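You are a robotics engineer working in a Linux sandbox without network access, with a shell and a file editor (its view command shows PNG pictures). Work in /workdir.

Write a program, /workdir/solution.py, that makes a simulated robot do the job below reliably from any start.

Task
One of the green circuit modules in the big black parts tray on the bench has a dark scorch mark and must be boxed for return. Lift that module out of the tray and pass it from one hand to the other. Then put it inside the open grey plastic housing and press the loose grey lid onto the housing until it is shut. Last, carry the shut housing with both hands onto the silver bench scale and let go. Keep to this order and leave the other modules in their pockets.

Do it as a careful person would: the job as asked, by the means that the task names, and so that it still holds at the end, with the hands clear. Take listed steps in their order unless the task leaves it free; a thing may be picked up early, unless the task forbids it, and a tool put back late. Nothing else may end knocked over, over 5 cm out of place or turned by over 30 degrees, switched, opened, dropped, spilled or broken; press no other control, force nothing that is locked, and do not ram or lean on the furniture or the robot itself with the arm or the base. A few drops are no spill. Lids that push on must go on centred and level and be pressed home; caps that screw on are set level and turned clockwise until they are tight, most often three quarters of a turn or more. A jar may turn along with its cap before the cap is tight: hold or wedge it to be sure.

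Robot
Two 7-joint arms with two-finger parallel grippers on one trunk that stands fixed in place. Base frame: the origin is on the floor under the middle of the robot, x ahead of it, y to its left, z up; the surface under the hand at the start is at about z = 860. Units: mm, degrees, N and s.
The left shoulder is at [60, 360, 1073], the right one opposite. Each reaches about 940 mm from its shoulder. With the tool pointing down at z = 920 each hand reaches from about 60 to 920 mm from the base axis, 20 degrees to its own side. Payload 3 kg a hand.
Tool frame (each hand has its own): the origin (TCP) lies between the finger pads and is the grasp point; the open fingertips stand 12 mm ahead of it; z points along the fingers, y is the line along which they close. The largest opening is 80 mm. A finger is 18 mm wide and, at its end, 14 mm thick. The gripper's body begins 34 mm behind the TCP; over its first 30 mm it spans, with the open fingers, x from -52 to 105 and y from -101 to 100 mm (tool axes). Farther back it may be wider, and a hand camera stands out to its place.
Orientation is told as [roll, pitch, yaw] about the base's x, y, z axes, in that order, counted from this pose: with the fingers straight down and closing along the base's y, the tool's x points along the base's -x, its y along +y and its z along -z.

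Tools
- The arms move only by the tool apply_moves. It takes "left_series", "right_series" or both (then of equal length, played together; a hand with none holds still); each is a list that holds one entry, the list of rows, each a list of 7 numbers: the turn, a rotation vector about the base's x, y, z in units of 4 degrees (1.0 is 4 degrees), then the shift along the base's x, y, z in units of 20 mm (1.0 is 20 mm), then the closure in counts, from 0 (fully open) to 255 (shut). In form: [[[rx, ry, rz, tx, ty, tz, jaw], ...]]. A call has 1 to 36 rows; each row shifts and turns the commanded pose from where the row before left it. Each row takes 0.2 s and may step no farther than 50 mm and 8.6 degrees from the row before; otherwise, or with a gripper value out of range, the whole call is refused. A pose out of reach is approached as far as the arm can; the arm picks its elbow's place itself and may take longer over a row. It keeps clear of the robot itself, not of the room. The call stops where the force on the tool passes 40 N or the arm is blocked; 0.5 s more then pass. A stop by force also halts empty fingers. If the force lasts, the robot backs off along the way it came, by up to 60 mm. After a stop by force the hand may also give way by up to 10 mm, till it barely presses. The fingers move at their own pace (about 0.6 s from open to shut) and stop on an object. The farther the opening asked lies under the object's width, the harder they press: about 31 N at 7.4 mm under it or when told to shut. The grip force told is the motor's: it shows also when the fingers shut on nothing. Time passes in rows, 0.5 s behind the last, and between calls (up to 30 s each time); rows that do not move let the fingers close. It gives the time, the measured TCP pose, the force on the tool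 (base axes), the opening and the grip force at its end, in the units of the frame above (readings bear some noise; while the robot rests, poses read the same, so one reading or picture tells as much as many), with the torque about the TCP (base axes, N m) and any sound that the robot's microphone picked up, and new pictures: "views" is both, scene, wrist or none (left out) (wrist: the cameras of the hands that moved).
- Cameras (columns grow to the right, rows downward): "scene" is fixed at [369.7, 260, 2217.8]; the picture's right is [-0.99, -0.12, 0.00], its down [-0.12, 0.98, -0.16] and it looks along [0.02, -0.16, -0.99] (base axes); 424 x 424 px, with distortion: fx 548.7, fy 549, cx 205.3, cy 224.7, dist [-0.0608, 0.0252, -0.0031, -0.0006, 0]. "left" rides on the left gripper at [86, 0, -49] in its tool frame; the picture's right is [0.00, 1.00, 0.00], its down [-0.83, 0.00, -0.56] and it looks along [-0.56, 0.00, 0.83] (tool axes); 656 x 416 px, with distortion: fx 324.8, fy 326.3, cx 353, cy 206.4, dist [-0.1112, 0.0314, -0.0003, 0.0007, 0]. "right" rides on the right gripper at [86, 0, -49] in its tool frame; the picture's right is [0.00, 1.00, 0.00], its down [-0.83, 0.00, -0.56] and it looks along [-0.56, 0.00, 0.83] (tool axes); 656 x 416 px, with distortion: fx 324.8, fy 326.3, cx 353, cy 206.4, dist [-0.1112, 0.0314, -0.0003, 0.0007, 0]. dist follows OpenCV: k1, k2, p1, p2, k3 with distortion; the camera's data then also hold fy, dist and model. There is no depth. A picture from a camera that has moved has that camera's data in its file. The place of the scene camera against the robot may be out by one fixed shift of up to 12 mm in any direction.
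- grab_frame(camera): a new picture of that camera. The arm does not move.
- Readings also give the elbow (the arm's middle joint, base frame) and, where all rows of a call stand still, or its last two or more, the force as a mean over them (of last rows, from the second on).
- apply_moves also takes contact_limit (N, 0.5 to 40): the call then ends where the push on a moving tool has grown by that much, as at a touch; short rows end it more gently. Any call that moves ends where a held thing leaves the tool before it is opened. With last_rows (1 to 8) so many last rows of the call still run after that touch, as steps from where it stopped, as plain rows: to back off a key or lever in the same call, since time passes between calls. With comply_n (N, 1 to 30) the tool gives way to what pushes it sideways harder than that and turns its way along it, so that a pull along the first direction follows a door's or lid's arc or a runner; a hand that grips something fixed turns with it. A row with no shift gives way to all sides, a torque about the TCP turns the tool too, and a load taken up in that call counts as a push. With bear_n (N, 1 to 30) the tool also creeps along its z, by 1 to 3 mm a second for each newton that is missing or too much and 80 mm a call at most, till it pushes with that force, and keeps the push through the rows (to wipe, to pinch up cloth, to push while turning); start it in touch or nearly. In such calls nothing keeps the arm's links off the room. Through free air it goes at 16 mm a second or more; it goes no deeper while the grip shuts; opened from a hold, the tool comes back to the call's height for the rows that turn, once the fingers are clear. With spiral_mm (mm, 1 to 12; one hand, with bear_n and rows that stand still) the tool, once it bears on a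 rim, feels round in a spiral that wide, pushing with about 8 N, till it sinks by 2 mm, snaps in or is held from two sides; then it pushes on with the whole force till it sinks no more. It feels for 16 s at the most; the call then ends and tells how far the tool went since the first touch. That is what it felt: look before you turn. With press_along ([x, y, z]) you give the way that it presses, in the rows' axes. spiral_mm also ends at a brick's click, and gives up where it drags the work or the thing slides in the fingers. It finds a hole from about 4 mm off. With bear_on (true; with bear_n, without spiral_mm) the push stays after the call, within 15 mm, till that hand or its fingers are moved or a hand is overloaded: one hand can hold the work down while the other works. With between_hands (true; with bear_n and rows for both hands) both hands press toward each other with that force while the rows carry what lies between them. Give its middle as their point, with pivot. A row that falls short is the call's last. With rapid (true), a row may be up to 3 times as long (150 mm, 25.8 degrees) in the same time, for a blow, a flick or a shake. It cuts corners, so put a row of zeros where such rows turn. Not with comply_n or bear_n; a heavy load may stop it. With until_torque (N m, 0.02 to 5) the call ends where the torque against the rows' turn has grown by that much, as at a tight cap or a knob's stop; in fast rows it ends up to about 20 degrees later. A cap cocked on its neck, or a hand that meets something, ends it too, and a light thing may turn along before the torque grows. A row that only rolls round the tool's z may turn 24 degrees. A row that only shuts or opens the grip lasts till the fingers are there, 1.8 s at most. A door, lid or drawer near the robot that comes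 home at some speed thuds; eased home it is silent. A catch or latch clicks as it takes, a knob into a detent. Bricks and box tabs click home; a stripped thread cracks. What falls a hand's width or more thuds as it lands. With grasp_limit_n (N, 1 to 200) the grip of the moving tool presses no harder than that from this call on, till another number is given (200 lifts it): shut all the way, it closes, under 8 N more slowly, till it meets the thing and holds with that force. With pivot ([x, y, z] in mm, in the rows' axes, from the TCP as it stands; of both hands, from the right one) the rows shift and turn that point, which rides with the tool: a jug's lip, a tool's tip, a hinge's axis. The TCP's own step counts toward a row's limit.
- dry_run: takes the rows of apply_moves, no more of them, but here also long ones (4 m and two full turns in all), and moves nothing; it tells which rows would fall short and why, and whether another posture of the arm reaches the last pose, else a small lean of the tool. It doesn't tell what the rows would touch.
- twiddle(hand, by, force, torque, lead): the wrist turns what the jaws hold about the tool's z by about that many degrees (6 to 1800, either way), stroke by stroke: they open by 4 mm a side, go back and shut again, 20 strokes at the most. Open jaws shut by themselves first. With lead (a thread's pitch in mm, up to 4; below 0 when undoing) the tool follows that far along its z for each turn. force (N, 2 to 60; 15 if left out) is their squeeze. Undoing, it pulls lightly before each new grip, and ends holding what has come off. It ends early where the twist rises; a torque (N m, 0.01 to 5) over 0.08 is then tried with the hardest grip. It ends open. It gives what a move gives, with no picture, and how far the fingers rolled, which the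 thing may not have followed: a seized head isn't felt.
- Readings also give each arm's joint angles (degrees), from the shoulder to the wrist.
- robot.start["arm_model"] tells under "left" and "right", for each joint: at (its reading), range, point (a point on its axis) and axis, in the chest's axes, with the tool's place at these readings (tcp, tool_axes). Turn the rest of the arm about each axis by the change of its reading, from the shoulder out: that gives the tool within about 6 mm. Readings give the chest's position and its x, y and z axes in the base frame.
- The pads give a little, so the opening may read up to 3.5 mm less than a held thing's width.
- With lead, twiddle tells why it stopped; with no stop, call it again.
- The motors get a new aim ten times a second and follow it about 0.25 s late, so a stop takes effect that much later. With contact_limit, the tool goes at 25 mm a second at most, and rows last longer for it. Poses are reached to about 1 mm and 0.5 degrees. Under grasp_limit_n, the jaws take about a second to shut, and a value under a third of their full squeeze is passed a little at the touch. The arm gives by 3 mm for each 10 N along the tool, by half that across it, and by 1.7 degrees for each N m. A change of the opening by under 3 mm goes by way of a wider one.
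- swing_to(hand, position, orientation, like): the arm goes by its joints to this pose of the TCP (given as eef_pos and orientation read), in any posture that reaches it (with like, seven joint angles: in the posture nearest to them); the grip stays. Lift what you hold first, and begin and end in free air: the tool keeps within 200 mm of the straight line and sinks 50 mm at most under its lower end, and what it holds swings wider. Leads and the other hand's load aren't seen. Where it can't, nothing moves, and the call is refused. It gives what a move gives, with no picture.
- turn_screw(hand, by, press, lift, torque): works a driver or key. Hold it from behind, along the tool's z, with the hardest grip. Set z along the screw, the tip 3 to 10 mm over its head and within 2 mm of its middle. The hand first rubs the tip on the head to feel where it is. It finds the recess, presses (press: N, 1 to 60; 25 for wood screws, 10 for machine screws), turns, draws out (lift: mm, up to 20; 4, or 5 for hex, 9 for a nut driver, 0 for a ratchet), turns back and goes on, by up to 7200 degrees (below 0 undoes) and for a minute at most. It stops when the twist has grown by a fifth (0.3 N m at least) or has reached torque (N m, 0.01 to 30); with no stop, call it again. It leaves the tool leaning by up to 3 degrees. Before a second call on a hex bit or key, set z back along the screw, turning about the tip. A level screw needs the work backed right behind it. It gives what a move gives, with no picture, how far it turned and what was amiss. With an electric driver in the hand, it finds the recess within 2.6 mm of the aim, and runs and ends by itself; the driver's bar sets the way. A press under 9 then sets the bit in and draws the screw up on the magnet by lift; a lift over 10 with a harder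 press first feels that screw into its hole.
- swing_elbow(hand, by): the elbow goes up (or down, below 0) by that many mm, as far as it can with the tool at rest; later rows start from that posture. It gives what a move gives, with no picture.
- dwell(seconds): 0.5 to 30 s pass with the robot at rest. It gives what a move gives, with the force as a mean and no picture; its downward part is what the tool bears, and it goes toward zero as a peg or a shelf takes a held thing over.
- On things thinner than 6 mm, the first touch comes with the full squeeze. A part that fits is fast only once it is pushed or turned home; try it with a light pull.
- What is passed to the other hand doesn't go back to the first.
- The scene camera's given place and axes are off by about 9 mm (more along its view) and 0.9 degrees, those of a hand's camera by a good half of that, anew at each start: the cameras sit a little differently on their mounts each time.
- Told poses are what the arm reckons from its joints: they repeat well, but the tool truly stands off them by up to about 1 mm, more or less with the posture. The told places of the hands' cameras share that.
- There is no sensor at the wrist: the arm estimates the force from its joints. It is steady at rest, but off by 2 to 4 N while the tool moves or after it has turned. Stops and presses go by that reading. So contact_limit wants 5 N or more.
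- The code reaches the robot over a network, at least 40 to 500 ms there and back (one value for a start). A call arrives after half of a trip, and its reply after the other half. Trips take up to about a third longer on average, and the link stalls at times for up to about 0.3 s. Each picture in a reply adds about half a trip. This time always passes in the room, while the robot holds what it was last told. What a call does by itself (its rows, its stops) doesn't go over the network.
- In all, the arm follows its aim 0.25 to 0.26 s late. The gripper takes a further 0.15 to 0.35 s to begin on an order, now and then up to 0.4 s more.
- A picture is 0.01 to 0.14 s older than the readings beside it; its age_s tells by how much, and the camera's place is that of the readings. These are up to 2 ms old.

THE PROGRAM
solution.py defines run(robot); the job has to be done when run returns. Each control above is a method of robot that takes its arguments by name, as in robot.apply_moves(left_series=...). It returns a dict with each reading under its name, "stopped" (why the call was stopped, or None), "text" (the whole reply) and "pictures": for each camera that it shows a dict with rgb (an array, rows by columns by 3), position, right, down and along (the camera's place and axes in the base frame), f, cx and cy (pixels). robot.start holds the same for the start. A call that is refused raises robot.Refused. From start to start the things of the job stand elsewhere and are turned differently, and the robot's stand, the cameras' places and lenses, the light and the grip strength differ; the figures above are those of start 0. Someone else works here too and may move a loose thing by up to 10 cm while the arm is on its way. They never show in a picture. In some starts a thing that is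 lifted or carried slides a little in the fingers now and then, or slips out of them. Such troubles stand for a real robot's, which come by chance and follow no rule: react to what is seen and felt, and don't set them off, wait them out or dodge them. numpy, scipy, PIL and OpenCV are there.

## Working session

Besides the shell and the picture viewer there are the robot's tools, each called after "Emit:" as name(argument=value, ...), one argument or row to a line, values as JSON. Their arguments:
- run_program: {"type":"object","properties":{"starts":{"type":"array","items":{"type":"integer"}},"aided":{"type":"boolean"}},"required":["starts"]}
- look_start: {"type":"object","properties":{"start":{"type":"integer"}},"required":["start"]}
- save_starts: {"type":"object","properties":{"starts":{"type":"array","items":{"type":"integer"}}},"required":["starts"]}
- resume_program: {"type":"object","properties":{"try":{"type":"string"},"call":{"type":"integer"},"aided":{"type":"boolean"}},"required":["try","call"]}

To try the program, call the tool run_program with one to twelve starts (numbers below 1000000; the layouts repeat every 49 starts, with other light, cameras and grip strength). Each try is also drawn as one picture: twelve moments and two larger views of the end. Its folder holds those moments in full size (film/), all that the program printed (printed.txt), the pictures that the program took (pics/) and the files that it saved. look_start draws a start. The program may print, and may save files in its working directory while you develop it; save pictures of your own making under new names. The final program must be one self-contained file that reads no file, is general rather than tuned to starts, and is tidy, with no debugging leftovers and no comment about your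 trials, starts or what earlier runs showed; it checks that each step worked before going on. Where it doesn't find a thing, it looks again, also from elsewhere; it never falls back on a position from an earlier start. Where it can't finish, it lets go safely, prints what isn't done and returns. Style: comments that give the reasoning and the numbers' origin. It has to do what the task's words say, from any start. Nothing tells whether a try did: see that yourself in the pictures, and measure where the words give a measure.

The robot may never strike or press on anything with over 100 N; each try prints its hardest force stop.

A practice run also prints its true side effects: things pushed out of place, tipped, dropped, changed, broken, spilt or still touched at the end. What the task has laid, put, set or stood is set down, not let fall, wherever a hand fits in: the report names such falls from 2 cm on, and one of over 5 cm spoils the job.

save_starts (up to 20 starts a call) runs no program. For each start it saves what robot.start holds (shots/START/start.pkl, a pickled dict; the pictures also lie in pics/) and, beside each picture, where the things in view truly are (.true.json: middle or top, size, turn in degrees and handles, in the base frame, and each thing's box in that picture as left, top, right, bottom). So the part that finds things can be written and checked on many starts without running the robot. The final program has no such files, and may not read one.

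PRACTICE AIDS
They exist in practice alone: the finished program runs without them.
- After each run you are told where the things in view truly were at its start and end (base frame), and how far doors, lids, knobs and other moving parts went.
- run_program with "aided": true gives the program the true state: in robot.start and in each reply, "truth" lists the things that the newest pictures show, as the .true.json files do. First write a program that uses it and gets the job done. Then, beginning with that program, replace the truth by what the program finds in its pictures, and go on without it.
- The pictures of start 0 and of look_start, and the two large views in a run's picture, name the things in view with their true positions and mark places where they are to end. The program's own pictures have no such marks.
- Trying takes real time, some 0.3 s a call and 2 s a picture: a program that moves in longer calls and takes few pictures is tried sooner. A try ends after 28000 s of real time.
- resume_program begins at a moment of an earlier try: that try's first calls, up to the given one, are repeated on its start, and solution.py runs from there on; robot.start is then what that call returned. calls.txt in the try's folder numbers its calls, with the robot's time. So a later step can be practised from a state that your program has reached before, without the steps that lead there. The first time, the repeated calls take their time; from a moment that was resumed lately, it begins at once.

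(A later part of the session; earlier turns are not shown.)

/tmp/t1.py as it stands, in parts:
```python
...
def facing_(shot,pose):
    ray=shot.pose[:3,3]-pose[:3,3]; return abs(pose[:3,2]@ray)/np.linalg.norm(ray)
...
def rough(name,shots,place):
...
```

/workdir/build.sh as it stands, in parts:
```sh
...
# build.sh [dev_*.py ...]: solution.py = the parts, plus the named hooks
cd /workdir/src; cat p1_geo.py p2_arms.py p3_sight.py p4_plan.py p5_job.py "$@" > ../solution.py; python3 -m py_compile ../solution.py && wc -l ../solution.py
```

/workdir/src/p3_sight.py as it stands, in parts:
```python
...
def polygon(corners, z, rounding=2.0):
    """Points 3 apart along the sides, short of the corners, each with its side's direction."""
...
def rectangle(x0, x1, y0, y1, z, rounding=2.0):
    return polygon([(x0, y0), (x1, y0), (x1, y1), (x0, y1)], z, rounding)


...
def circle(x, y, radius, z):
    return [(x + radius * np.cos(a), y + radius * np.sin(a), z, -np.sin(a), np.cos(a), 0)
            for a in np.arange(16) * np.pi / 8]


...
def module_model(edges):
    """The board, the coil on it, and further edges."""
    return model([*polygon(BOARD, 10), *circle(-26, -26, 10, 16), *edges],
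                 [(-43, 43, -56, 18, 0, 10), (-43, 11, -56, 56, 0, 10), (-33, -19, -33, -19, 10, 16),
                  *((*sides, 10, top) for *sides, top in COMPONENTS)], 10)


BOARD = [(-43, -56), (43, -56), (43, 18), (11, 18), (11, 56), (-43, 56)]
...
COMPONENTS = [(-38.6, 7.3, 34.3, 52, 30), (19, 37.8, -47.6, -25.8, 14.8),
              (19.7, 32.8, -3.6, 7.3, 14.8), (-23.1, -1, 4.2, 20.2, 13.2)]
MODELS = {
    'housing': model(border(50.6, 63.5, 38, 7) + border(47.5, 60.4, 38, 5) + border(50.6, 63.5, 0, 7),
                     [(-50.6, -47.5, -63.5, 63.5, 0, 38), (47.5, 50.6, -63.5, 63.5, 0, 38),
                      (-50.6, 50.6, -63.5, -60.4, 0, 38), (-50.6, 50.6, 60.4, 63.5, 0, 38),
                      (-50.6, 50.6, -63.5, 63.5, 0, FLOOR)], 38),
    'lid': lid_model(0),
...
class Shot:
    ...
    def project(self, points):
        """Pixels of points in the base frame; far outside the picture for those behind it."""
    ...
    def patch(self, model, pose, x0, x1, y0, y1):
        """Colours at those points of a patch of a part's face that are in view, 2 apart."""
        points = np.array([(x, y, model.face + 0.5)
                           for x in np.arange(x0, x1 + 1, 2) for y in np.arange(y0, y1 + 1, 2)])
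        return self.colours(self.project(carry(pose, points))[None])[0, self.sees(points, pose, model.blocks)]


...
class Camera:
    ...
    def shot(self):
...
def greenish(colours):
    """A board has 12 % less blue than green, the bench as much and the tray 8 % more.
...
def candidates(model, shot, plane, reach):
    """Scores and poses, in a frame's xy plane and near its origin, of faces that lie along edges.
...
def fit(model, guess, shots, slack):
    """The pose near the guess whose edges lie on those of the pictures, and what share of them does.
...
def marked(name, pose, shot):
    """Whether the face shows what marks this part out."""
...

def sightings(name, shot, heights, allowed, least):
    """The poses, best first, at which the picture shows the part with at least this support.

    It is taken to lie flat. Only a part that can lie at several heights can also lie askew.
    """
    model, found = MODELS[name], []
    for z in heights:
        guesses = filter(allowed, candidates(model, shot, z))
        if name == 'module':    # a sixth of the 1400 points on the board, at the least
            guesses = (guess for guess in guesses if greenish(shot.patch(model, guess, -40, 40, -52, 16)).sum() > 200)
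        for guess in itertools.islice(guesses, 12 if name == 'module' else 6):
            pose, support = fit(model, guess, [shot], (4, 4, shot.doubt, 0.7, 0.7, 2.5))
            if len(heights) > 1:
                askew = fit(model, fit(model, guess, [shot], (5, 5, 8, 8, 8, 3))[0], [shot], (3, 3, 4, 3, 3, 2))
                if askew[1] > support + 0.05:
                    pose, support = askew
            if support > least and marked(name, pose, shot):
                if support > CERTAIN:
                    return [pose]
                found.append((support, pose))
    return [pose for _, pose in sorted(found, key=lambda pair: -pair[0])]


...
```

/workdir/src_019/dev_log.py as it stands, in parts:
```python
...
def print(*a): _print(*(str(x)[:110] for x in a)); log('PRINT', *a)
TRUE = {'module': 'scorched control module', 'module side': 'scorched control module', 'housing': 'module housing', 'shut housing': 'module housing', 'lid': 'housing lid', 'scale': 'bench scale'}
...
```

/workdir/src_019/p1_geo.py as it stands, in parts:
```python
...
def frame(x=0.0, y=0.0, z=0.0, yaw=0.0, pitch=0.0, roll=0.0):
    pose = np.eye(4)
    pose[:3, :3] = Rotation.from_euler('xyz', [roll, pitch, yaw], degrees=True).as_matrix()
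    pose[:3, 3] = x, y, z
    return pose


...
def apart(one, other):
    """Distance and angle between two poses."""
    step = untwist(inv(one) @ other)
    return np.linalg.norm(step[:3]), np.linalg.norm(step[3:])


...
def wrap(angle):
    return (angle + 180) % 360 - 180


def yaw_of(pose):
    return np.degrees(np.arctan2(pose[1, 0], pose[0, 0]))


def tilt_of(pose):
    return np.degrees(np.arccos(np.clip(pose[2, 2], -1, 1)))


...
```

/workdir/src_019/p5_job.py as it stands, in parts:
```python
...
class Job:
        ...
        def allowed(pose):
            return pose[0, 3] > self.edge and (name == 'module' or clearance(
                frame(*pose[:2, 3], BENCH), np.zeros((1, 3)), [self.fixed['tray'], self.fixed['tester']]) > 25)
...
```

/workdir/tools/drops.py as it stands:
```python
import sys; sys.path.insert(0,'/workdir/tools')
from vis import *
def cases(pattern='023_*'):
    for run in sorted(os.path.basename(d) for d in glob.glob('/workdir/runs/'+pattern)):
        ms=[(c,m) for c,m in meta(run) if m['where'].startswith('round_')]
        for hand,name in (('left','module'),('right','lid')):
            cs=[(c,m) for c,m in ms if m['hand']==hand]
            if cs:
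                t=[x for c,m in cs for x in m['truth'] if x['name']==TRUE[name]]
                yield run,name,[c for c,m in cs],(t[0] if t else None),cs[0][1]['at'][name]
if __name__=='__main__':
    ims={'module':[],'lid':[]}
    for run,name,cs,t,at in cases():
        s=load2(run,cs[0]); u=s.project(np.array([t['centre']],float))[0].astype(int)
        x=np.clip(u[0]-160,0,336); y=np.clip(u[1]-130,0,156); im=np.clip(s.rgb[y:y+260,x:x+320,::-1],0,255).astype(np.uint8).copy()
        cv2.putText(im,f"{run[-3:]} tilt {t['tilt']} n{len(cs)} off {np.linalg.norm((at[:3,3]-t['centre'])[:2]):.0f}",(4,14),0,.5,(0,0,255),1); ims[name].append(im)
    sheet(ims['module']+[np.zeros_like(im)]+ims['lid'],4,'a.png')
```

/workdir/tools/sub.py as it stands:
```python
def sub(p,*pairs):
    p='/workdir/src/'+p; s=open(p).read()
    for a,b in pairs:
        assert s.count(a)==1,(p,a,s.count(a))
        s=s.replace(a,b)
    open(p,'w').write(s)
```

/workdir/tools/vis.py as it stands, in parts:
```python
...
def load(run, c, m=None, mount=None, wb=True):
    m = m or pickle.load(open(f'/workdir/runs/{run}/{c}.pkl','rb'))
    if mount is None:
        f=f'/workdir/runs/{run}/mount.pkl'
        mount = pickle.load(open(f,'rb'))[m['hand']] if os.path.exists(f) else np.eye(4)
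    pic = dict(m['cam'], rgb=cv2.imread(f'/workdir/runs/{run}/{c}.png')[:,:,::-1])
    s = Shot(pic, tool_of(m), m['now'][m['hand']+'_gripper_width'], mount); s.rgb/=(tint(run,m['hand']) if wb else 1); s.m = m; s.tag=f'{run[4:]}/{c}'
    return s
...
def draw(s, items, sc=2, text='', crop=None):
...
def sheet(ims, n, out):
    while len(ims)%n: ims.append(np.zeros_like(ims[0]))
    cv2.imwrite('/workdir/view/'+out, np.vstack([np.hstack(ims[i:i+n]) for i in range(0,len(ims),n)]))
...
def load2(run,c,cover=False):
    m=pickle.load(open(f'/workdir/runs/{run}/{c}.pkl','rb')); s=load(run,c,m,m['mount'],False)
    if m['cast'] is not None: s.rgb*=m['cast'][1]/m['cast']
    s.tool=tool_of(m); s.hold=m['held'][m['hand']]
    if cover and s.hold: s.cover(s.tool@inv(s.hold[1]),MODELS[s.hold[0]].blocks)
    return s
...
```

```bash
cd /workdir && python3 - <<'E'
import sys; sys.path.insert(0,'tools')
from sub import sub
sub('p3_sight.py',('''def sightings(name, shot, heights, allowed, least):
    """The poses, best first, at which the picture shows the part with at least this support.

    It is taken to lie flat. Only a part that can lie at several heights can also lie askew.
    """
    model, found = MODELS[name], []
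    for z in heights:
        guesses = filter(allowed, candidates(model, shot, z))
        if name == 'module':    # a sixth of the 1400 points on the board, at the least
            guesses = (guess for guess in guesses if greenish(shot.patch(model, guess, -40, 40, -52, 16)).sum() > 200)
        for guess in itertools.islice(guesses, 12 if name == 'module' else 6):
            pose, support = fit(model, guess, [shot], (4, 4, shot.doubt, 0.7, 0.7, 2.5))
            if len(heights) > 1:
                askew = fit(model, fit(model, guess, [shot], (5, 5, 8, 8, 8, 3))[0], [shot], (3, 3, 4, 3, 3, 2))
                if askew[1] > support + 0.05:
                    pose, support = askew
            if support''','''@@@
            if support'''))
E
diff src_019/p3_sight.py src/p3_sight.py | head -120; ls /tmp/rough*
```

```text
79a80
>     'module back': model(polygon(BOARD, 0) + polygon(BOARD, 10), [(-43, 43, -56, 18, 0, 10), (-43, 11, -56, 56, 0, 10)], 0),
149,151c150,153
<     def plan_view(self, xs, ys, z):
<         """What lies at this height, drawn as from straight above: colours, and where it is seen."""
<         pixels = self.project(np.stack(np.broadcast_arrays(xs[:, None], ys, z), -1)).astype(np.float32)
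---
>     def plan_view(self, xs, ys, plane):
>         """What lies in a frame's xy plane, drawn square on: colours, and where it is seen."""
>         grid = np.stack(np.broadcast_arrays(xs[:, None], ys, 0), -1)
>         pixels = self.project(carry(plane, grid)).astype(np.float32)
212,213c214,215
< def candidates(model, shot, z):
<     """Level poses at this z, best first, whose face lies along the edges of the picture.
---
> def candidates(model, shot, plane, reach):
>     """Scores and poses, in a frame's xy plane and near its origin, of faces that lie along edges.
218,220c220,221
<     distance = (z + model.face - shot.pose[2, 3]) / shot.pose[2, 2]
<     xs, ys = (shot.pose[i, 3] + distance * shot.pose[i, 2] + np.arange(-distance, distance, 1.5) for i in (0, 1))
<     colours, seen = shot.plan_view(xs, ys, z + model.face)
---
>     ticks = np.arange(-reach, reach, 1.5)
>     colours, seen = shot.plan_view(ticks, ticks, plane @ frame(z=model.face))
238c239
<         peaks += [(best[i, j], xs[2 * i], ys[2 * j], z, yaws[maps[:, i, j].argmax()])
---
>         peaks += [(best[i, j] / len(places), ticks[2 * i], ticks[2 * j], 0, yaws[maps[:, i, j].argmax()])
240c241
<     return (frame(*peak[1:]) for peak in sorted(peaks, reverse=True))
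---
>     return ((peak[0], plane @ frame(*peak[1:])) for peak in sorted(peaks, reverse=True))
343,358c344
< def sightings(name, shot, heights, allowed, least):
<     """The poses, best first, at which the picture shows the part with at least this support.
< 
<     It is taken to lie flat. Only a part that can lie at several heights can also lie askew.
<     """
<     model, found = MODELS[name], []
<     for z in heights:
<         guesses = filter(allowed, candidates(model, shot, z))
<         if name == 'module':    # a sixth of the 1400 points on the board, at the least
<             guesses = (guess for guess in guesses if greenish(shot.patch(model, guess, -40, 40, -52, 16)).sum() > 200)
<         for guess in itertools.islice(guesses, 12 if name == 'module' else 6):
<             pose, support = fit(model, guess, [shot], (4, 4, shot.doubt, 0.7, 0.7, 2.5))
<             if len(heights) > 1:
<                 askew = fit(model, fit(model, guess, [shot], (5, 5, 8, 8, 8, 3))[0], [shot], (3, 3, 4, 3, 3, 2))
<                 if askew[1] > support + 0.05:
<                     pose, support = askew
---
> @@@
429c415
<     colours, seen = shot.plan_view(xs, ys, BENCH)
---
>     colours, seen = shot.plan_view(xs, ys, frame(z=BENCH))
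436c422
<         colours, seen = shot.plan_view(xs, ys, z)
---
>         colours, seen = shot.plan_view(xs, ys, frame(z=z))
445c431
<     colours, seen = shot.plan_view(xs, ys, BENCH + 55)
---
>     colours, seen = shot.plan_view(xs, ys, frame(z=BENCH + 55))
/tmp/rough1.pkl
```

```bash
cd /workdir && python3 - <<'E'
import sys; sys.path.insert(0,'tools')
from sub import sub
sub('p3_sight.py',('@@@\n','''def likely(name, pose, shot):
    """A quick test of a rough pose: a sixth of the 1400 points on a board, at the least, are green."""
    return 'module' not in name or greenish(shot.patch(MODELS[name], pose, -40, 40, -52, 16)).sum() > 200


def sightings(name, shot, heights, allowed, least):
    """The level poses, best first, at which the picture shows the part with at least this support."""
    model, found = MODELS[name], []
    for z in heights:
        reach = (z + model.face - shot.pose[2, 3]) / shot.pose[2, 2]
        plane = frame(*(shot.pose @ frame(z=reach))[:2, 3], z)
        guesses = (pose for _, pose in candidates(model, shot, plane, reach)
                   if allowed(pose) and likely(name, pose, shot))
        for guess in itertools.islice(guesses, 12 if name == 'module' else 6):
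            pose, support = fit(model, guess, [shot], (4, 4, shot.doubt, 0.7, 0.7, 2.5))
'''))
E
sed -n '/^def likely/,/^def solve_mount/p' src/p3_sight.py; sleep 60; ls /tmp/rough*; cat /tmp/o0.txt | tail -40
```

```text
def likely(name, pose, shot):
    """A quick test of a rough pose: a sixth of the 1400 points on a board, at the least, are green."""
    return 'module' not in name or greenish(shot.patch(MODELS[name], pose, -40, 40, -52, 16)).sum() > 200


def sightings(name, shot, heights, allowed, least):
    """The level poses, best first, at which the picture shows the part with at least this support."""
    model, found = MODELS[name], []
    for z in heights:
        reach = (z + model.face - shot.pose[2, 3]) / shot.pose[2, 2]
        plane = frame(*(shot.pose @ frame(z=reach))[:2, 3], z)
        guesses = (pose for _, pose in candidates(model, shot, plane, reach)
                   if allowed(pose) and likely(name, pose, shot))
        for guess in itertools.islice(guesses, 12 if name == 'module' else 6):
            pose, support = fit(model, guess, [shot], (4, 4, shot.doubt, 0.7, 0.7, 2.5))
            if support > least and marked(name, pose, shot):
                if support > CERTAIN:
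                    return [pose]
                found.append((support, pose))
    return [pose for _, pose in sorted(found, key=lambda pair: -pair[0])]


def solve_mount(shots, poses):
/tmp/rough1.pkl
    module 0.19 [3.7 2.7 5.5] yaw -8 tilt 40 c060
    module 0.19 [-21.9  -6.3 -43.6] yaw -8 tilt 40 c060
    module 0.18 [5.5 1.4 9.4] yaw -6 tilt 40 c060
    module 0.18 [ 5.4 -0.3  9.5] yaw -3 tilt 20 c060
023_start188 module 13 t56
    module 0.21 [ 19.3 -11.3 -35.6] yaw 4 tilt 20 c056
    module 0.20 [ 19.3 -11.3 -35.6] yaw 1 tilt 20 c056
    module 0.19 [ 34.4 -19.5 -49.4] yaw 4 tilt 20 c056
    module 0.18 [-1.6  0.8 13.6] yaw 7 tilt 40 c056
    module 0.18 [ 27.7 -19.8 -53.2] yaw 7 tilt 40 c056
023_start189 module 32 t58
    module 0.22 [-0.9 -4.   3.4] yaw -3 tilt 40 c061
    module 0.19 [-0.2 -1.   5.6] yaw -1 tilt 20 c061
    module 0.18 [ -9.2   2.  -10.3] yaw -1 tilt 20 c061
    module 0.17 [-30.   11.  -41.1] yaw -1 tilt 20 c061
    module 0.17 [-28.8  29.  -67.2] yaw -3 tilt 40 c061
023_start190 module 0 t56
    module 0.23 [ 2.1 -5.8 -0.7] yaw -3 tilt 20 c060
    module 0.23 [-1.8  2.1  2. ] yaw -2 tilt 0 c052
    module 0.20 [  3.9  -2.7 -13.7] yaw 3 tilt 40 c062
    module 0.20 [  3.9   3.1 -13. ] yaw 5 tilt 20 c062
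    module 0.20 [ 3.6  2.1 -0.2] yaw 1 tilt 20 c060
023_start191 module 37 t47
    module 0.20 [0.5 2.9 8.4] yaw 3 tilt 40 c060
    module 0.19 [-8.5  4.6 -9.3] yaw 6 tilt 40 c060
    module 0.19 [-0.3  6.5  2.6] yaw 3 tilt 20 c060
    module 0.18 [ 11.   34.6 -12.8] yaw 27 tilt 20 c056
    module 0.18 [-1.   3.5  0.4] yaw 1 tilt 40 c060
023_start192 module 44 t48
    module 0.22 [2.8 2.1 6.7] yaw -1 tilt 40 c060
    module 0.21 [-6.4 -0.9 -9. ] yaw 2 tilt 40 c060
    module 0.20 [-10.5 -14.7 -36.3] yaw 5 tilt 40 c058
    module 0.19 [ 3.2 -0.9 13.9] yaw 5 tilt 20 c060
    module 0.19 [-5.8 -0.9 -2. ] yaw 8 tilt 20 c060
023_start193 module 36 t44
    module 0.22 [3.6 0.  1.1] yaw -2 tilt 40 c060
    module 0.21 [ 1.3  3.8 -2.8] yaw 2 tilt 40 c060
    module 0.19 [ 3.8  0.  13.8] yaw 3 tilt 20 c060
    module 0.18 [-2.4 -3.  -3.1] yaw 6 tilt 20 c060
    module 0.18 [19.2 39.7 -9.1] yaw 31 tilt 40 c056
```

```bash
cd /workdir && pkill -f t1.py; cat > /tmp/t1b.py <<'E'
import sys; sys.path.insert(0,'/tmp')
from t1 import *
os.makedirs('/tmp/rough',exist_ok=True)
old=pickle.load(open('/tmp/rough1.pkl','rb'))
for k,v in old.items(): pickle.dump(v,open(f'/tmp/rough/{k[0]}_{k[1]}.pkl','wb'))
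todo=[c for c in cases() if (c[0],c[1]) not in old]
for run,name,cs,t,at in todo[int(sys.argv[1])::2]:
    shots=[load2(run,c) for c in cs]; out=rough(name,shots,at[:3,3])
    pickle.dump([[(a,b,c,d.tag[-4:]) for a,b,c,d in f[:300]] for f in out],open(f'/tmp/rough/{run}_{name}.pkl','wb'))
E
export OMP_NUM_THREADS=1; (python3 /tmp/t1b.py 0 & python3 /tmp/t1b.py 1; wait); ls /tmp/rough
```

```text
023_start185_lid.pkl
023_start185_module.pkl
023_start188_lid.pkl
023_start188_module.pkl
023_start189_lid.pkl
023_start189_module.pkl
023_start190_lid.pkl
023_start190_module.pkl
023_start191_lid.pkl
023_start191_module.pkl
023_start192_lid.pkl
023_start192_module.pkl
023_start193_lid.pkl
023_start193_module.pkl
023_start195_lid.pkl
023_start195_module.pkl
023_start196_lid.pkl
023_start196_module.pkl
023_start197_lid.pkl
023_start197_module.pkl
023_start198_lid.pkl
023_start198_module.pkl
```

```bash
cd /workdir && cat > /tmp/t2.py <<'E'
import sys; sys.path.insert(0,'/tmp')
from t1 import *
def near(a,b,d,r):
    x,y=apart(a,b); return x<d and y<r
res={}
for run,name,cs,t,at in list(cases())[int(sys.argv[1])%2::2] if sys.argv[1]!='x' else []:
    pass
C=list(cases()); C=[c for i,c in enumerate(C) if (i//2)%2==int(sys.argv[1])]
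for run,name,cs,t,at in C:
    S={c:load2(run,c) for c in cs}; shots=list(S.values()); t0=time.time()
    out=pickle.load(open(f'/tmp/rough/{run}_{name}.pkl','rb')); R=[]
    for found in out:
        tried=[]
        for sc,P,face,c in found:
            if any(near(P,o,14,15) for o in tried): continue
            tried.append(P); M=MODELS[face]
            p1,q1=fit(M,P,[S[c]],(6,6,12,10,10,4))
            p2,q2=fit(M,p1,shots,(5,5,8,5,5,2))
            p3,q3=fit(M,p2,shots,(2,2,2,2,2,1))
            mk=[bool(marked(name,p3,s)) for s in shots] if face==name else []
            R.append((q3,len(tried),face,q1,q2,p3,mk))
            if len(tried)>=(25 if face==name else 10): break
    R.sort(key=lambda r:-r[0])
    print(run,name,t['tilt'],'t%.0f'%(time.time()-t0))
    shown=[]
    for q3,i,face,q1,q2,P,mk in R:
        if any(near(P,o,3,3) for o in shown): continue
        shown.append(P); hits=sorted(r[1] for r in R if r[2]==face and near(r[5],P,3,3))
        print('   ',face,'%.2f (%.2f %.2f)'%(q3,q1,q2),hits[:4],(P@frame(z=-DZ[name]))[:3,3]-t['centre'],'yaw %.0f tilt %.0f'%(wrap(yaw_of(P)-t['yaw']),tilt_of(P)),sum(mk),flush=True)
        if len(shown)>2: break
    pickle.dump(R,open(f'/tmp/rough/fit_{run}_{name}.pkl','wb'))
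E
export OMP_NUM_THREADS=1; (timeout 570 python3 /tmp/t2.py 0 >/tmp/o0.txt & timeout 570 python3 /tmp/t2.py 1 >/tmp/o1.txt; wait); cat /tmp/o0.txt /tmp/o1.txt
```

```text
023_start185 module 17 t36
    module 0.60 (0.64 0.60) [1, 2, 4, 5] [-0.2  1.4 -0.3] yaw 0 tilt 16 6
    module 0.27 (0.39 0.26) [8] [ -1.6  -3.4 -29.6] yaw -2 tilt 26 3
    module 0.21 (0.26 0.21) [16] [  3.6  -7.9 -60.2] yaw 1 tilt 10 1
023_start185 lid 0 t48
    lid 0.68 (0.19 0.36) [1, 2, 3, 4] [-0.3  0.4  0.2] yaw -0 tilt 0 7
    lid 0.42 (0.37 0.42) [5] [-0.4  0.4  0.1] yaw 180 tilt 0 5
    lid 0.32 (0.30 0.32) [20] [-5.6 11.6 -0.3] yaw 180 tilt 0 0
023_start189 module 32 t28
    module 0.56 (0.62 0.56) [1, 2, 3, 14] [-0.4 -1.   1.2] yaw 0 tilt 31 6
    module 0.30 (0.35 0.30) [25] [ -7.5  -2.  -11.1] yaw -0 tilt 34 4
    module 0.27 (0.37 0.27) [18] [-4.1 -0.9 -3.3] yaw 4 tilt 25 5
023_start189 lid 22 t44
    lid 0.71 (0.66 0.71) [13, 20] [-0.4 -0.7  0. ] yaw 0 tilt 22 6
    lid 0.31 (0.53 0.31) [4, 25] [54.8 86.1 -4. ] yaw 147 tilt 2 0
    lid 0.29 (0.44 0.29) [2] [ 57.7  85.4 -15.7] yaw -34 tilt 19 0
023_start191 module 37 t34
    module 0.33 (0.57 0.33) [1, 2, 3, 5] [-1.2  7.5 -2.8] yaw 1 tilt 36 6
    module 0.32 (0.44 0.31) [6] [ 1.5 -4.8  0.7] yaw -0 tilt 39 3
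    module 0.17 (0.41 0.18) [7] [-19.4  13.7 -36.2] yaw -1 tilt 37 1
023_start191 lid 21 t47
    lid 0.73 (0.62 0.73) [4, 8, 10, 12] [-0.7 -0.8 -0.3] yaw -0 tilt 21 7
    lid 0.45 (0.32 0.45) [24] [-0.7 -0.7 -0.3] yaw 180 tilt 21 3
    lid 0.33 (0.34 0.32) [23] [ 28.9 104.7   1.1] yaw -27 tilt 6 0
023_start193 module 36 t29
    module 0.55 (0.63 0.55) [1, 2, 3, 4] [1.4 0.8 1.1] yaw 0 tilt 35 6
    module 0.22 (0.39 0.22) [6] [ 19.8 -15.1  10.1] yaw -81 tilt 36 0
    module 0.20 (0.27 0.20) [25] [-22.4  -9.2 -48.6] yaw -76 tilt 56 1
023_start193 lid 27 t39
    lid 0.72 (0.32 0.43) [1, 2, 3, 5] [0.2 1.3 0.2] yaw -0 tilt 27 6
    lid 0.45 (0.35 0.44) [4, 13, 23, 24] [0.1 1.2 0.2] yaw 180 tilt 27 1
    lid 0.27 (0.28 0.24) [10] [ 0.4 -0.9 -4.1] yaw -180 tilt 21 1
023_start196 module 36 t29
    module 0.58 (0.64 0.58) [1, 2, 3, 4] [-1.2  0.2  1.1] yaw 0 tilt 35 5
    module 0.26 (0.40 0.27) [23] [ -8.7 -18.5 -16.1] yaw -78 tilt 43 3
    module 0.23 (0.33 0.23) [22] [-22.8 -10.2 -28.6] yaw 102 tilt 42 0
023_start196 lid 21 t47
    lid 0.65 (0.54 0.65) [1, 7, 23] [-0.7 -0.7  0.4] yaw 0 tilt 21 7
    lid 0.29 (0.33 0.29) [16] [ 31.5  84.1 -24.2] yaw 16 tilt 3 0
    lid 0.28 (0.49 0.26) [4] [25.9 91.4 -0.1] yaw -165 tilt 2 1
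023_start198 module 39 t26
    module 0.50 (0.57 0.50) [1, 8, 18] [1.3 0.8 0.8] yaw -1 tilt 39 5
    module 0.24 (0.30 0.23) [7] [-17.6  -5.6 -29.9] yaw 104 tilt 42 1
    module 0.22 (0.37 0.22) [2] [-26.6  12.4 -48.1] yaw -0 tilt 44 1
023_start198 lid 19 t47
    lid 0.71 (0.35 0.71) [1, 2, 3, 4] [0.3 0.3 0.7] yaw 1 tilt 19 7
    lid 0.43 (0.29 0.43) [9, 15, 18, 24] [0.1 0.3 0.8] yaw -179 tilt 19 3
    lid 0.24 (0.39 0.24) [21] [-53.1  45.8  -7.9] yaw 131 tilt 19 0
023_start188 module 13 t38
    module 0.56 (0.54 0.55) [5, 14, 20] [-1.3 -0.4 -0.8] yaw 1 tilt 11 7
    module 0.24 (0.33 0.23) [15] [ 15.4  -3.6 -19.3] yaw 4 tilt 13 5
    module 0.20 (0.22 0.20) [24] [ 16.6  22.7 -22.1] yaw -80 tilt 25 2
023_start188 lid 18 t45
    lid 0.72 (0.51 0.72) [1, 3, 4, 5] [-0.3 -1.4  0.3] yaw -1 tilt 18 7
    lid 0.46 (0.33 0.46) [19, 20] [-0.3 -1.4  0.1] yaw 179 tilt 18 2
    lid 0.25 (0.27 0.25) [12] [-72.7 -81.9 -16.1] yaw 18 tilt 20 2
023_start190 module 0 t33
    module 0.59 (0.66 0.59) [1, 2, 4, 5] [-1.2  0.9  0. ] yaw 1 tilt 1 6
    module 0.27 (0.42 0.27) [9] [-0.7  0.4 -0.7] yaw 3 tilt 21 6
    module 0.26 (0.26 0.25) [3] [ 3.5  2.1 -9.8] yaw 6 tilt 27 5
023_start190 lid 0 t42
    lid 0.70 (0.40 0.64) [1, 4, 8, 10] [-1.   1.   0.6] yaw -0 tilt 0 7
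    lid 0.44 (0.37 0.44) [13, 17] [-1.   0.9  0.4] yaw 180 tilt 1 0
    lid 0.38 (0.35 0.27) [23] [-1.5  0.6 -5.7] yaw 180 tilt 6 0
023_start192 module 44 t31
    module 0.57 (0.57 0.57) [1, 2, 4, 5] [-1.4  0.4  0.1] yaw 0 tilt 42 6
    module 0.29 (0.31 0.27) [19] [-9.3  0.9 -8.9] yaw 179 tilt 44 0
    module 0.25 (0.32 0.25) [23] [-19.6  -5.3  -0.9] yaw 108 tilt 41 3
023_start192 lid 21 t41
    lid 0.78 (0.73 0.78) [2, 6, 21, 23] [-1.2  1.2 -0.5] yaw 0 tilt 21 7
    lid 0.31 (0.46 0.31) [4] [ 53.8  86.7 -17.1] yaw -175 tilt 23 0
    lid 0.31 (0.30 0.31) [15] [ 49.9  89.1 -40.7] yaw -171 tilt 12 0
023_start195 module 153 t32
    module 0.21 (0.22 0.20) [25] [-48.1 -52.3 -11.1] yaw 161 tilt 16 0
    module 0.18 (0.24 0.18) [1] [-36.3 -33.6   6.1] yaw 164 tilt 25 0
    module 0.17 (0.22 0.17) [11] [-42.5 -33.9  -1. ] yaw 162 tilt 27 0
023_start195 lid 18 t37
    lid 0.77 (0.79 0.77) [7, 11, 16, 18] [ 0.1  0.9 -0.7] yaw -0 tilt 18 6
    lid 0.36 (0.52 0.32) [12] [ 0.9 -0.4 -8.4] yaw -1 tilt 10 6
    lid 0.31 (0.42 0.30) [5] [ 80.1 -91.2  -3.2] yaw -176 tilt 4 0
023_start197 module 34 t25
    module 0.31 (0.50 0.32) [18] [-3.8 -0.  -8.7] yaw 0 tilt 41 3
    module 0.29 (0.43 0.29) [1] [-12.8  -4.6 -30.8] yaw -8 tilt 48 1
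    module 0.21 (0.46 0.21) [2] [-17.2  -3.  -32.4] yaw -2 tilt 38 1
023_start197 lid 5 t44
    lid 0.77 (0.36 0.49) [1, 2, 3, 4] [ 0.3  0.7 -0.5] yaw 0 tilt 5 7
    lid 0.55 (0.42 0.37) [22] [ 0.3  0.4 -3.9] yaw 0 tilt 6 7
    lid 0.47 (0.41 0.47) [10] [ 0.3  0.6 -0.7] yaw -180 tilt 5 1
```

```bash
cd /workdir && rm -f view/*.png; cat > /tmp/t3.py <<'E'
import sys; sys.path.insert(0,'/tmp')
from t1 import *
ims=[]
for run,name,cs,t,at in cases():
    if name!='module' or run[-3:] not in ('191','197','195'): continue
    R=pickle.load(open(f'/tmp/rough/fit_{run}_{name}.pkl','rb'))
    print(run,[(x['centre'],x['yaw'],x['tilt']) for c in cs for x in load2(run,c).m['truth'] if x['name']==TRUE[name]])
    print([('%.2f'%r[0],r[2]) for r in R if r[2]!='module'], [len(f) for f in pickle.load(open(f'/tmp/rough/{run}_{name}.pkl','rb'))])
    for c in cs[:6]:
        s=load2(run,c); P=R[0][5]
        im=draw(s,[(MODELS[R[0][2]],P,(0,0,255))],2)
        u=(s.project(np.array([t['centre']],float))[0]*2).astype(int); x=np.clip(u[0]-230,0,1312-460); y=np.clip(u[1]-200,0,832-400)
        ims.append(cv2.resize(im[y:y+400,x:x+460],None,fx=.7,fy=.7,interpolation=cv2.INTER_AREA))
sheet(ims,6,'a.png')
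E
OMP_NUM_THREADS=1 python3 /tmp/t3.py
```

```text
023_start191 [([704.0, 165.0, 948.0], -31.0, 37), ([704.0, 165.0, 948.0], -31.0, 37), ([704.0, 165.0, 948.0], -31.0, 37), ([704.0, 165.0, 948.0], -31.0, 37), ([704.0, 165.0, 948.0], -31.0, 37), ([704.0, 165.0, 948.0], -31.0, 37), ([704.0, 165.0, 948.0], -31.0, 37)]
[] [283, 0]
023_start195 [([409.0, 125.0, 884.0], -128.0, 153), ([409.0, 125.0, 884.0], -128.0, 153), ([409.0, 125.0, 884.0], -128.0, 153), ([409.0, 125.0, 884.0], -128.0, 153), ([409.0, 125.0, 884.0], -128.0, 153), ([409.0, 125.0, 884.0], -128.0, 153)]
[] [195, 0]
023_start197 [([809.0, 34.0, 946.0], -38.0, 34), ([809.0, 34.0, 946.0], -38.0, 34), ([809.0, 34.0, 946.0], -38.0, 34), ([809.0, 34.0, 946.0], -38.0, 34), ([809.0, 34.0, 946.0], -38.0, 34), ([809.0, 34.0, 946.0], -38.0, 34)]
[] [300, 0]
```

View /workdir/view/a.png

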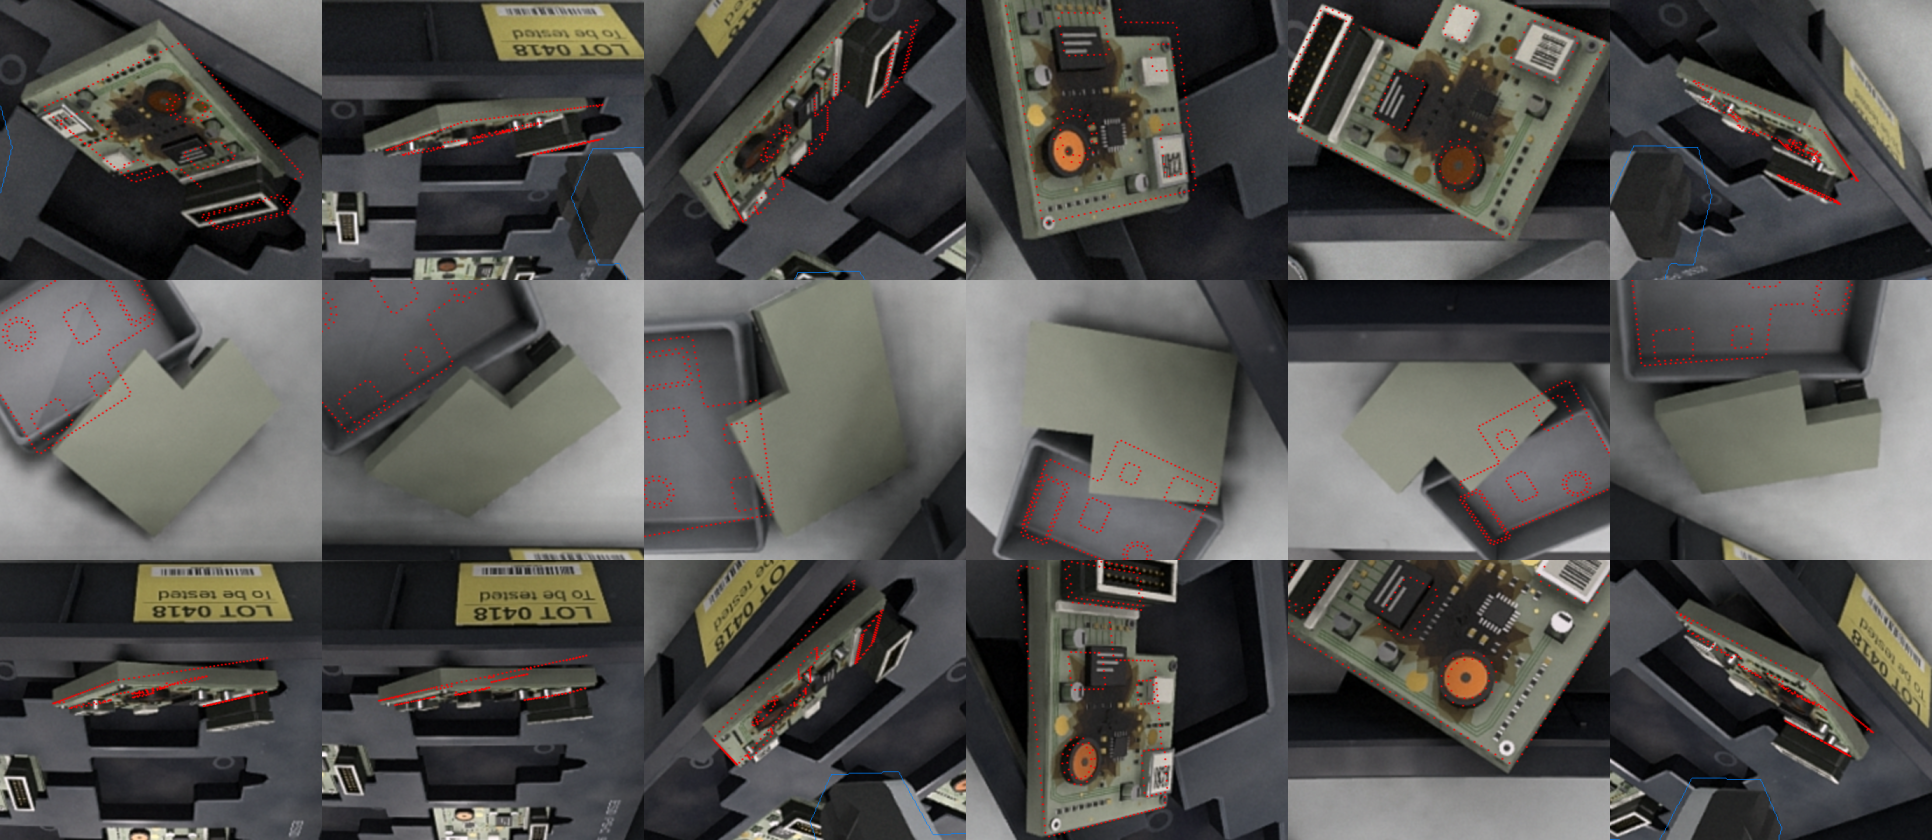

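```bash
cd /workdir && python3 - <<'E'
import sys; sys.path.insert(0,'tools')
from sub import sub
sub('p3_sight.py',("""    'module back': model(polygon(BOARD, 0) + polygon(BOARD, 10), [(-43, 43, -56, 18, 0, 10), (-43, 11, -56, 56, 0, 10)], 0),
""","""    # Face down, the module is a bare board, and has a frame of its own that is turned over with it.
    'module back': model([row for z in (0, 10) for row in polygon(np.multiply(BOARD, (-1, 1)), z)],
                         [(-43, 43, -56, 18, 0, 10), (-11, 43, -56, 56, 0, 10)], 10),
"""))
E
cat > /tmp/t4.py <<'E'
import sys; sys.path.insert(0,'/tmp')
from t1 import *
def near(a,b,d,r):
    x,y=apart(a,b); return x<d and y<r
M0=MODELS['module']
M1=module_model([row for top in COMPONENTS for row in rectangle(*top)]+ rectangle(-36.5, 5.2, 36.1, 49.9, 30) + circle(-26, -26, 7.4, 16.3)+polygon(BOARD,0))
C=[c for c in cases() if c[1]=='module' and c[0][-3:]!='195'][int(sys.argv[1])::2]
for run,name,cs,t,at in C:
  S={c:load2(run,c) for c in cs}; shots=list(S.values())
  found=pickle.load(open(f'/tmp/rough/{run}_{name}.pkl','rb'))[0]
  for tag,M,graze in (('M0',M0,0),('M1',M1,0),('M1g',M1,.3),('M0g',M0,.3)):
        tried=[]; R=[]; t0=time.time()
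        for sc,P,face,c in found:
            if any(near(P,o,14,15) for o in tried): continue
            tried.append(P)
            p1,q1=fit(M,P,[S[c]],(6,6,12,10,10,4))
            ray=p1[:3,3]-S[c].pose[:3,3]; ray/=np.linalg.norm(ray)
            for d in ((0,-8,8,-16,16) if q1>.4 else (0,)):
                sh=[s for s in shots if facing_(s,p1)>graze]
                p2,q2=fit(M,frame(*ray*d)@p1,sh,(5,5,6,5,5,2))
                p3,q3=fit(M,p2,sh,(2,2,2,2,2,1))
                R.append((q3,len(tried),d,p3))
            if len(tried)>=4: break
        R.sort(key=lambda r:-r[0]); q,i,d,P=R[0]
        print(run[-3:],tag,'%.2f'%q,[(r[1],r[2]) for r in R if near(r[3],P,2,2)][:7],(P@frame(z=15))[:3,3]-t['centre'],'yaw %.1f tilt %.1f/%d'%(wrap(yaw_of(P)-t['yaw']),tilt_of(P),t['tilt']),'rival %.2f'%max([r[0] for r in R if not near(r[3],P,3,3)]+[0]),'t%.0f'%(time.time()-t0),flush=True)
E
export OMP_NUM_THREADS=1; (timeout 570 python3 /tmp/t4.py 0 >/tmp/o0.txt & timeout 570 python3 /tmp/t4.py 1 >/tmp/o1.txt; wait); cat /tmp/o0.txt /tmp/o1.txt
```

```text
185 M0 0.60 [(4, 16), (2, 16), (2, -8), (1, 16), (2, 8), (4, -16), (4, 8)] [-0.2  1.4 -0.4] yaw 0.3 tilt 15.8/17 rival 0.16 t21
185 M1 0.59 [(4, 16), (1, 16), (2, -16), (1, 8), (1, 0), (4, -16), (1, -8)] [-0.2  1.4 -0.3] yaw 0.3 tilt 15.8/17 rival 0.21 t30
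185 M1g 0.59 [(4, 16), (1, 16), (2, -16), (1, 8), (1, 0), (4, -16), (1, -8)] [-0.2  1.4 -0.3] yaw 0.3 tilt 15.8/17 rival 0.21 t29
185 M0g 0.60 [(4, 16), (2, 16), (2, -8), (1, 16), (2, 8), (4, -16), (4, 8)] [-0.2  1.4 -0.4] yaw 0.3 tilt 15.8/17 rival 0.16 t19
189 M0 0.56 [(1, 16), (2, -8), (3, -8), (2, 16), (3, 16), (3, 0), (1, -16)] [-0.4 -1.   1.2] yaw 0.4 tilt 31.3/32 rival 0.19 t19
189 M1 0.56 [(1, 0), (3, -8), (1, -8), (2, -8), (2, 8), (2, 0), (1, 8)] [-0.8 -1.   1. ] yaw 0.5 tilt 30.9/32 rival 0.15 t21
189 M1g 0.58 [(3, 0), (1, 0), (2, 8), (3, -8), (3, 16), (2, 0), (1, 8)] [-1.  -1.   0.5] yaw 0.6 tilt 30.7/32 rival 0.15 t15
189 M0g 0.57 [(2, -16), (1, -16), (1, 16), (3, -16), (3, -8), (3, 0), (1, -8)] [-0.4 -1.1  0.9] yaw 0.4 tilt 31.6/32 rival 0.19 t11
191 M0 0.33 [(1, 16), (3, 8), (2, 8), (3, 0), (1, 8), (2, 0), (2, -8)] [-1.2  7.4 -2.7] yaw 1.1 tilt 36.3/37 rival 0.31 t21
191 M1 0.31 [(2, -8)] [0.1 5.4 1.8] yaw -0.6 tilt 43.6/37 rival 0.30 t25
191 M1g 0.33 [(3, -16)] [2.5 3.8 1.7] yaw -0.3 tilt 38.4/37 rival 0.32 t18
191 M0g 0.36 [(3, -8), (2, -8), (1, -8), (3, -16)] [-4.7  3.8 -2.6] yaw 0.2 tilt 37.6/37 rival 0.33 t13
193 M0 0.55 [(3, 0), (4, 0), (4, 16), (2, -16), (1, 0), (3, 8), (1, 16)] [1.4 0.8 1.1] yaw 0.3 tilt 35.4/36 rival 0.00 t23
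193 M1 0.53 [(2, 16), (4, -16), (4, 16), (1, 0), (2, 8), (3, -16), (2, 0)] [0.9 0.6 0.3] yaw 0.5 tilt 35.2/36 rival 0.00 t31
193 M1g 0.54 [(2, -16), (4, -16), (1, -16), (3, -16), (4, 16), (1, 16), (3, 16)] [1.  0.6 0.4] yaw 0.5 tilt 35.1/36 rival 0.00 t23
193 M0g 0.55 [(2, -16), (4, -16), (4, 0), (2, 0), (1, 0), (1, 8), (1, 16)] [1.4 0.8 1.2] yaw 0.3 tilt 35.4/36 rival 0.00 t19
197 M0 0.29 [(1, -16), (1, 0)] [-11.2   0.5 -16.4] yaw -6.8 tilt 45.5/34 rival 0.29 t11
197 M1 0.57 [(1, -16)] [-0.2  2.9  1.9] yaw 0.7 tilt 33.0/34 rival 0.34 t13
197 M1g 0.60 [(1, -16)] [0.4 2.  0.1] yaw 0.4 tilt 33.5/34 rival 0.44 t9
197 M0g 0.37 [(1, -16)] [-4.4  2.6 -3.5] yaw -6.3 tilt 44.2/34 rival 0.33 t9
188 M0 0.17 [(2, 0)] [ 35.4 -19.6 -51.6] yaw 3.7 tilt 20.1/13 rival 0.15 t5
188 M1 0.17 [(2, 0)] [ 37.6 -18.8 -49.5] yaw 4.5 tilt 23.6/13 rival 0.16 t6
188 M1g 0.17 [(2, 0)] [ 37.6 -18.8 -49.5] yaw 4.5 tilt 23.6/13 rival 0.16 t6
188 M0g 0.17 [(2, 0)] [ 35.4 -19.6 -51.6] yaw 3.7 tilt 20.1/13 rival 0.15 t5
190 M0 0.59 [(2, 16), (1, 8), (1, -8), (1, -16), (1, 16), (2, 8), (2, -16)] [-1.2  0.9  0. ] yaw 0.6 tilt 1.1/0 rival 0.30 t20
190 M1 0.56 [(2, 16), (4, 0), (1, -16), (1, 16), (2, -8), (1, 0), (1, -8)] [-1.1  0.9 -0.1] yaw 0.6 tilt 1.1/0 rival 0.25 t18
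190 M1g 0.56 [(2, 16), (4, 0), (1, -16), (1, 16), (2, -8), (1, 0), (1, -8)] [-1.1  0.9 -0.1] yaw 0.6 tilt 1.1/0 rival 0.25 t18
190 M0g 0.59 [(2, 16), (1, 8), (1, -8), (1, -16), (1, 16), (2, 8), (2, -16)] [-1.2  0.9  0. ] yaw 0.6 tilt 1.1/0 rival 0.30 t18
192 M0 0.58 [(4, -16), (2, 16), (4, 8), (1, -16), (2, -16), (1, 16), (2, 0)] [-1.4  0.4  0.2] yaw 0.0 tilt 42.4/44 rival 0.20 t20
192 M1 0.60 [(4, 16), (4, -16), (4, 0), (1, -16), (2, -16), (2, -8), (4, -8)] [-1.4  0.6  0.1] yaw 0.2 tilt 42.5/44 rival 0.23 t22
192 M1g 0.58 [(2, 8), (2, -16), (2, 0), (1, -16), (1, 16), (2, 16), (1, 8)] [-1.6  0.6 -0.3] yaw 0.2 tilt 42.6/44 rival 0.23 t16
192 M0g 0.55 [(4, 8), (4, -16), (4, -8), (4, 0), (4, 16), (2, -8), (2, 0)] [-1.4  0.5  0.1] yaw 0.1 tilt 42.3/44 rival 0.21 t14
196 M0 0.58 [(4, 8), (1, 0), (4, 0), (2, 0), (3, 0), (4, -16), (3, 8)] [-1.2  0.2  1.1] yaw 0.1 tilt 35.1/36 rival 0.00 t23
196 M1 0.60 [(2, 0), (1, -16), (2, 16), (4, 8), (1, -8), (2, 8), (3, 0)] [-1.2  0.2  1. ] yaw 0.1 tilt 35.2/36 rival 0.00 t29
196 M1g 0.59 [(3, -16), (1, -8), (3, -8), (2, 16), (4, 8), (3, 8), (4, 0)] [-1.2  0.2  1.2] yaw 0.1 tilt 35.1/36 rival 0.00 t19
196 M0g 0.58 [(3, -16), (4, -16), (1, -16), (3, 0), (2, 16), (4, 0), (4, 16)] [-0.4  0.7  1.6] yaw -0.8 tilt 36.9/36 rival 0.00 t16
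198 M0 0.50 [(1, -8), (1, 16), (1, -16), (1, 8), (1, 0)] [1.3 0.8 0.8] yaw -0.7 tilt 38.5/39 rival 0.22 t8
198 M1 0.51 [(1, 8), (1, 0), (1, -8), (1, -16), (1, 16)] [0.9 0.7 0.6] yaw 0.0 tilt 37.9/39 rival 0.21 t11
198 M1g 0.53 [(1, -8), (1, -16), (1, 0), (1, 8), (1, 16)] [1.1 0.7 1.2] yaw -0.4 tilt 38.2/39 rival 0.18 t7
198 M0g 0.56 [(1, -16), (1, 0), (1, -8), (1, 8), (1, 16)] [1.4 0.7 1.3] yaw -0.7 tilt 38.9/39 rival 0.18 t6
```

```bash
cd /workdir && for s in 191 197 186; do grep -v "^[0-9]* t\|PIC" runs/023_start$s/log.txt | cut -c1-170 | head -20; echo; done; export OMP_NUM_THREADS=1; (python3 tools/calib.py 0 '023_*' & python3 tools/calib.py 1 '023_*'; wait)
```

```text
    spot housing 1 q0.77 err [ 2.4 -6.8 -9.1] yaw 0.4 tilt 0.2/0 cpu 1
    spot housing 1 q0.82 err [ 3.2 -6.6 -6.9] yaw 0.4 tilt 0.3/0 cpu 0
    spot housing 1 q0.81 err [6.  1.7 4.6] yaw -0.1 tilt 0.2/0 cpu 0
    spot lid 1 q0.74 err [ 0.6 -1.6 -0.1] yaw -0.0 tilt 0.2/0 cpu 0
    spot lid 1 q0.76 err [ 0.4 -0.4  0.2] yaw -0.2 tilt 0.0/0 cpu 0
    spot scale 1 q0.76 err [-7.1  3.2  1.5] yaw 0.6 tilt 0.4/0 cpu 1
    spot scale 1 q0.69 err [-4.8  1.3  1.4] yaw 0.2 tilt 0.3/0 cpu 0
    mounts [-8.9  4.6 -7.1  0.  -0.1 -0.2] [ 5.2  0.1  3.1 -0.3 -0.  -0.2]
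    furniture err: edge 0 front 3 left 12 tester -21 -6
    spot module 10 q0.63 err [-3.5 -5.   1.6] yaw 0.1 tilt 0.3/0 cpu 26
    spot module 1 q0.66 err [ 0.8 -4.7  1.9] yaw 0.1 tilt 0.1/0 cpu 0
    track module q0.60 err [-1.1 -5.   0.5] yaw 0.4 tilt 0.5/0 moved [-1.9 -0.3 -1.3  0.1  0.4  0.3]
DROPPED module [613.4 109.5 915. ]
    spot lid 1 q0.75 err [ 0.2 -0.8  0.1] yaw -0.1 tilt 0.1/0 cpu 0
    track lid q0.84 err [-0.3 -1.4  0.7] yaw 0.1 tilt 0.4/0 moved [-0.6 -0.7  0.6 -0.2 -0.3  0.2]
DROPPED lid [494.7  48.1 915. ]
cpu 57.264162236

    spot housing 1 q0.85 err [-4.3 -2.6  2.8] yaw 0.0 tilt 0.3/0 cpu 1
    spot housing 1 q0.85 err [-1.6 -4.6  2.4] yaw 0.0 tilt 0.3/0 cpu 0
    spot housing 1 q0.88 err [ 4.6  1.7 -8.7] yaw -0.9 tilt 0.2/0 cpu 0
    spot lid 1 q0.71 err [-1.2 -1.1  0.3] yaw -0.4 tilt 0.2/0 cpu 0
    spot lid 1 q0.66 err [-0.1 -0.   0.1] yaw -0.2 tilt 0.2/0 cpu 0
    spot scale 1 q0.73 err [-1.   1.7  2. ] yaw 0.4 tilt 0.8/0 cpu 0
    spot scale 1 q0.78 err [0.7 0.4 0.4] yaw 0.1 tilt 0.3/0 cpu 0
    mounts [-1.5 -2.5  2.1  0.4  0.1  0.1] [ 1.   5.2 -8.9  0.2 -0.1 -0.2]
    furniture err: edge 2 front 3 left 18 tester -17 34
    spot module 5 q0.51 err [-12.9   1.2   8.2] yaw 2.1 tilt 12.7/0 cpu 27
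    spot module 1 q0.65 err [-1.2  0.8  0.5] yaw 0.4 tilt 0.9/0 cpu 0
    track module q0.62 err [-0.2  0.8  0.8] yaw 0.3 tilt 0.1/0 moved [ 0.7  0.   0.2 -0.1  1.  -0.1]
DROPPED module [694.4  36.3 915. ]
64 swing_to pick.take_up.locate.look_at.travel.park.unwind time: 189.3
left_eef_pos: [419.8, 529.7, 1111.1]
left_orientation: [-0.1, -0.2, -0.3]
left_contact_force: [-2.2, 0.0, -0.1]
left_ft_torque: [-0.15, -0.14, -0.09]
left_gripper_width: 80.1
left_grip_for

    spot housing 6 q0.62 err [ -4.9   2.5 -12. ] yaw 0.8 tilt 0.2/0 cpu 1
    spot housing 1 q0.81 err [ -3.9   0.8 -10.9] yaw 0.7 tilt 0.2/0 cpu 0
Traceback (most recent call last):
  File "solution.py", line 1616, in run
    try: _run(_P)
         ~~~~^^^^
  File "solution.py", line 1636, in _run
    job.get_bearings(); front = job.along_tray()[0]
    ~~~~~~~~~~~~~~~~^^
  File "solution.py", line 1598, in wrapped
    t = time.process_time(); r = fn(*a, **k); after(a, r, time.process_time() - t); return r
                                 ~~^^^^^^^^^
  File "solution.py", line 1147, in get_bearings
    self.cameras[hand].mount = find_mount([shot for shot in shots if shot], housing)
                               ~~~~~~~~~~^^^^^^^^^^^^^^^^^^^^^^^^^^^^^^^^^^^^^^^^^^^
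  File "solution.py", line 740, in find_mount
    raise Setback('the views of the housing disagree')
<run_path>.Setback: the views of the housing disagree

cpu 15.279428532

023_start186 left FAIL the views of the housing disagree
023190 r [1.2 0.4 6. ] vs old [-0.  0.  0.] err [0.7 2.  0.4] q0.77 mis0.8 rival 0.65 t13Traceback (most recent call last):
  File "/workdir/tools/calib.py", line 15, in <module>
    shots,old=cal(run,hand); T,_=true(shots[0].m,'housing'); H=shots[0].m['at']['housing']
              ~~~^^^^^^^^^^
  File "/workdir/tools/calib.py", line 6, in cal
    return [load2(run,c) for c,m in L],[m for c,m in A if m['hand']==hand][-1]['mount']
                                       ~~~~~~~~~~~~~~~~~~~~~~~~~~~~~~~~~~~^^^^
IndexError: list index out of range
```

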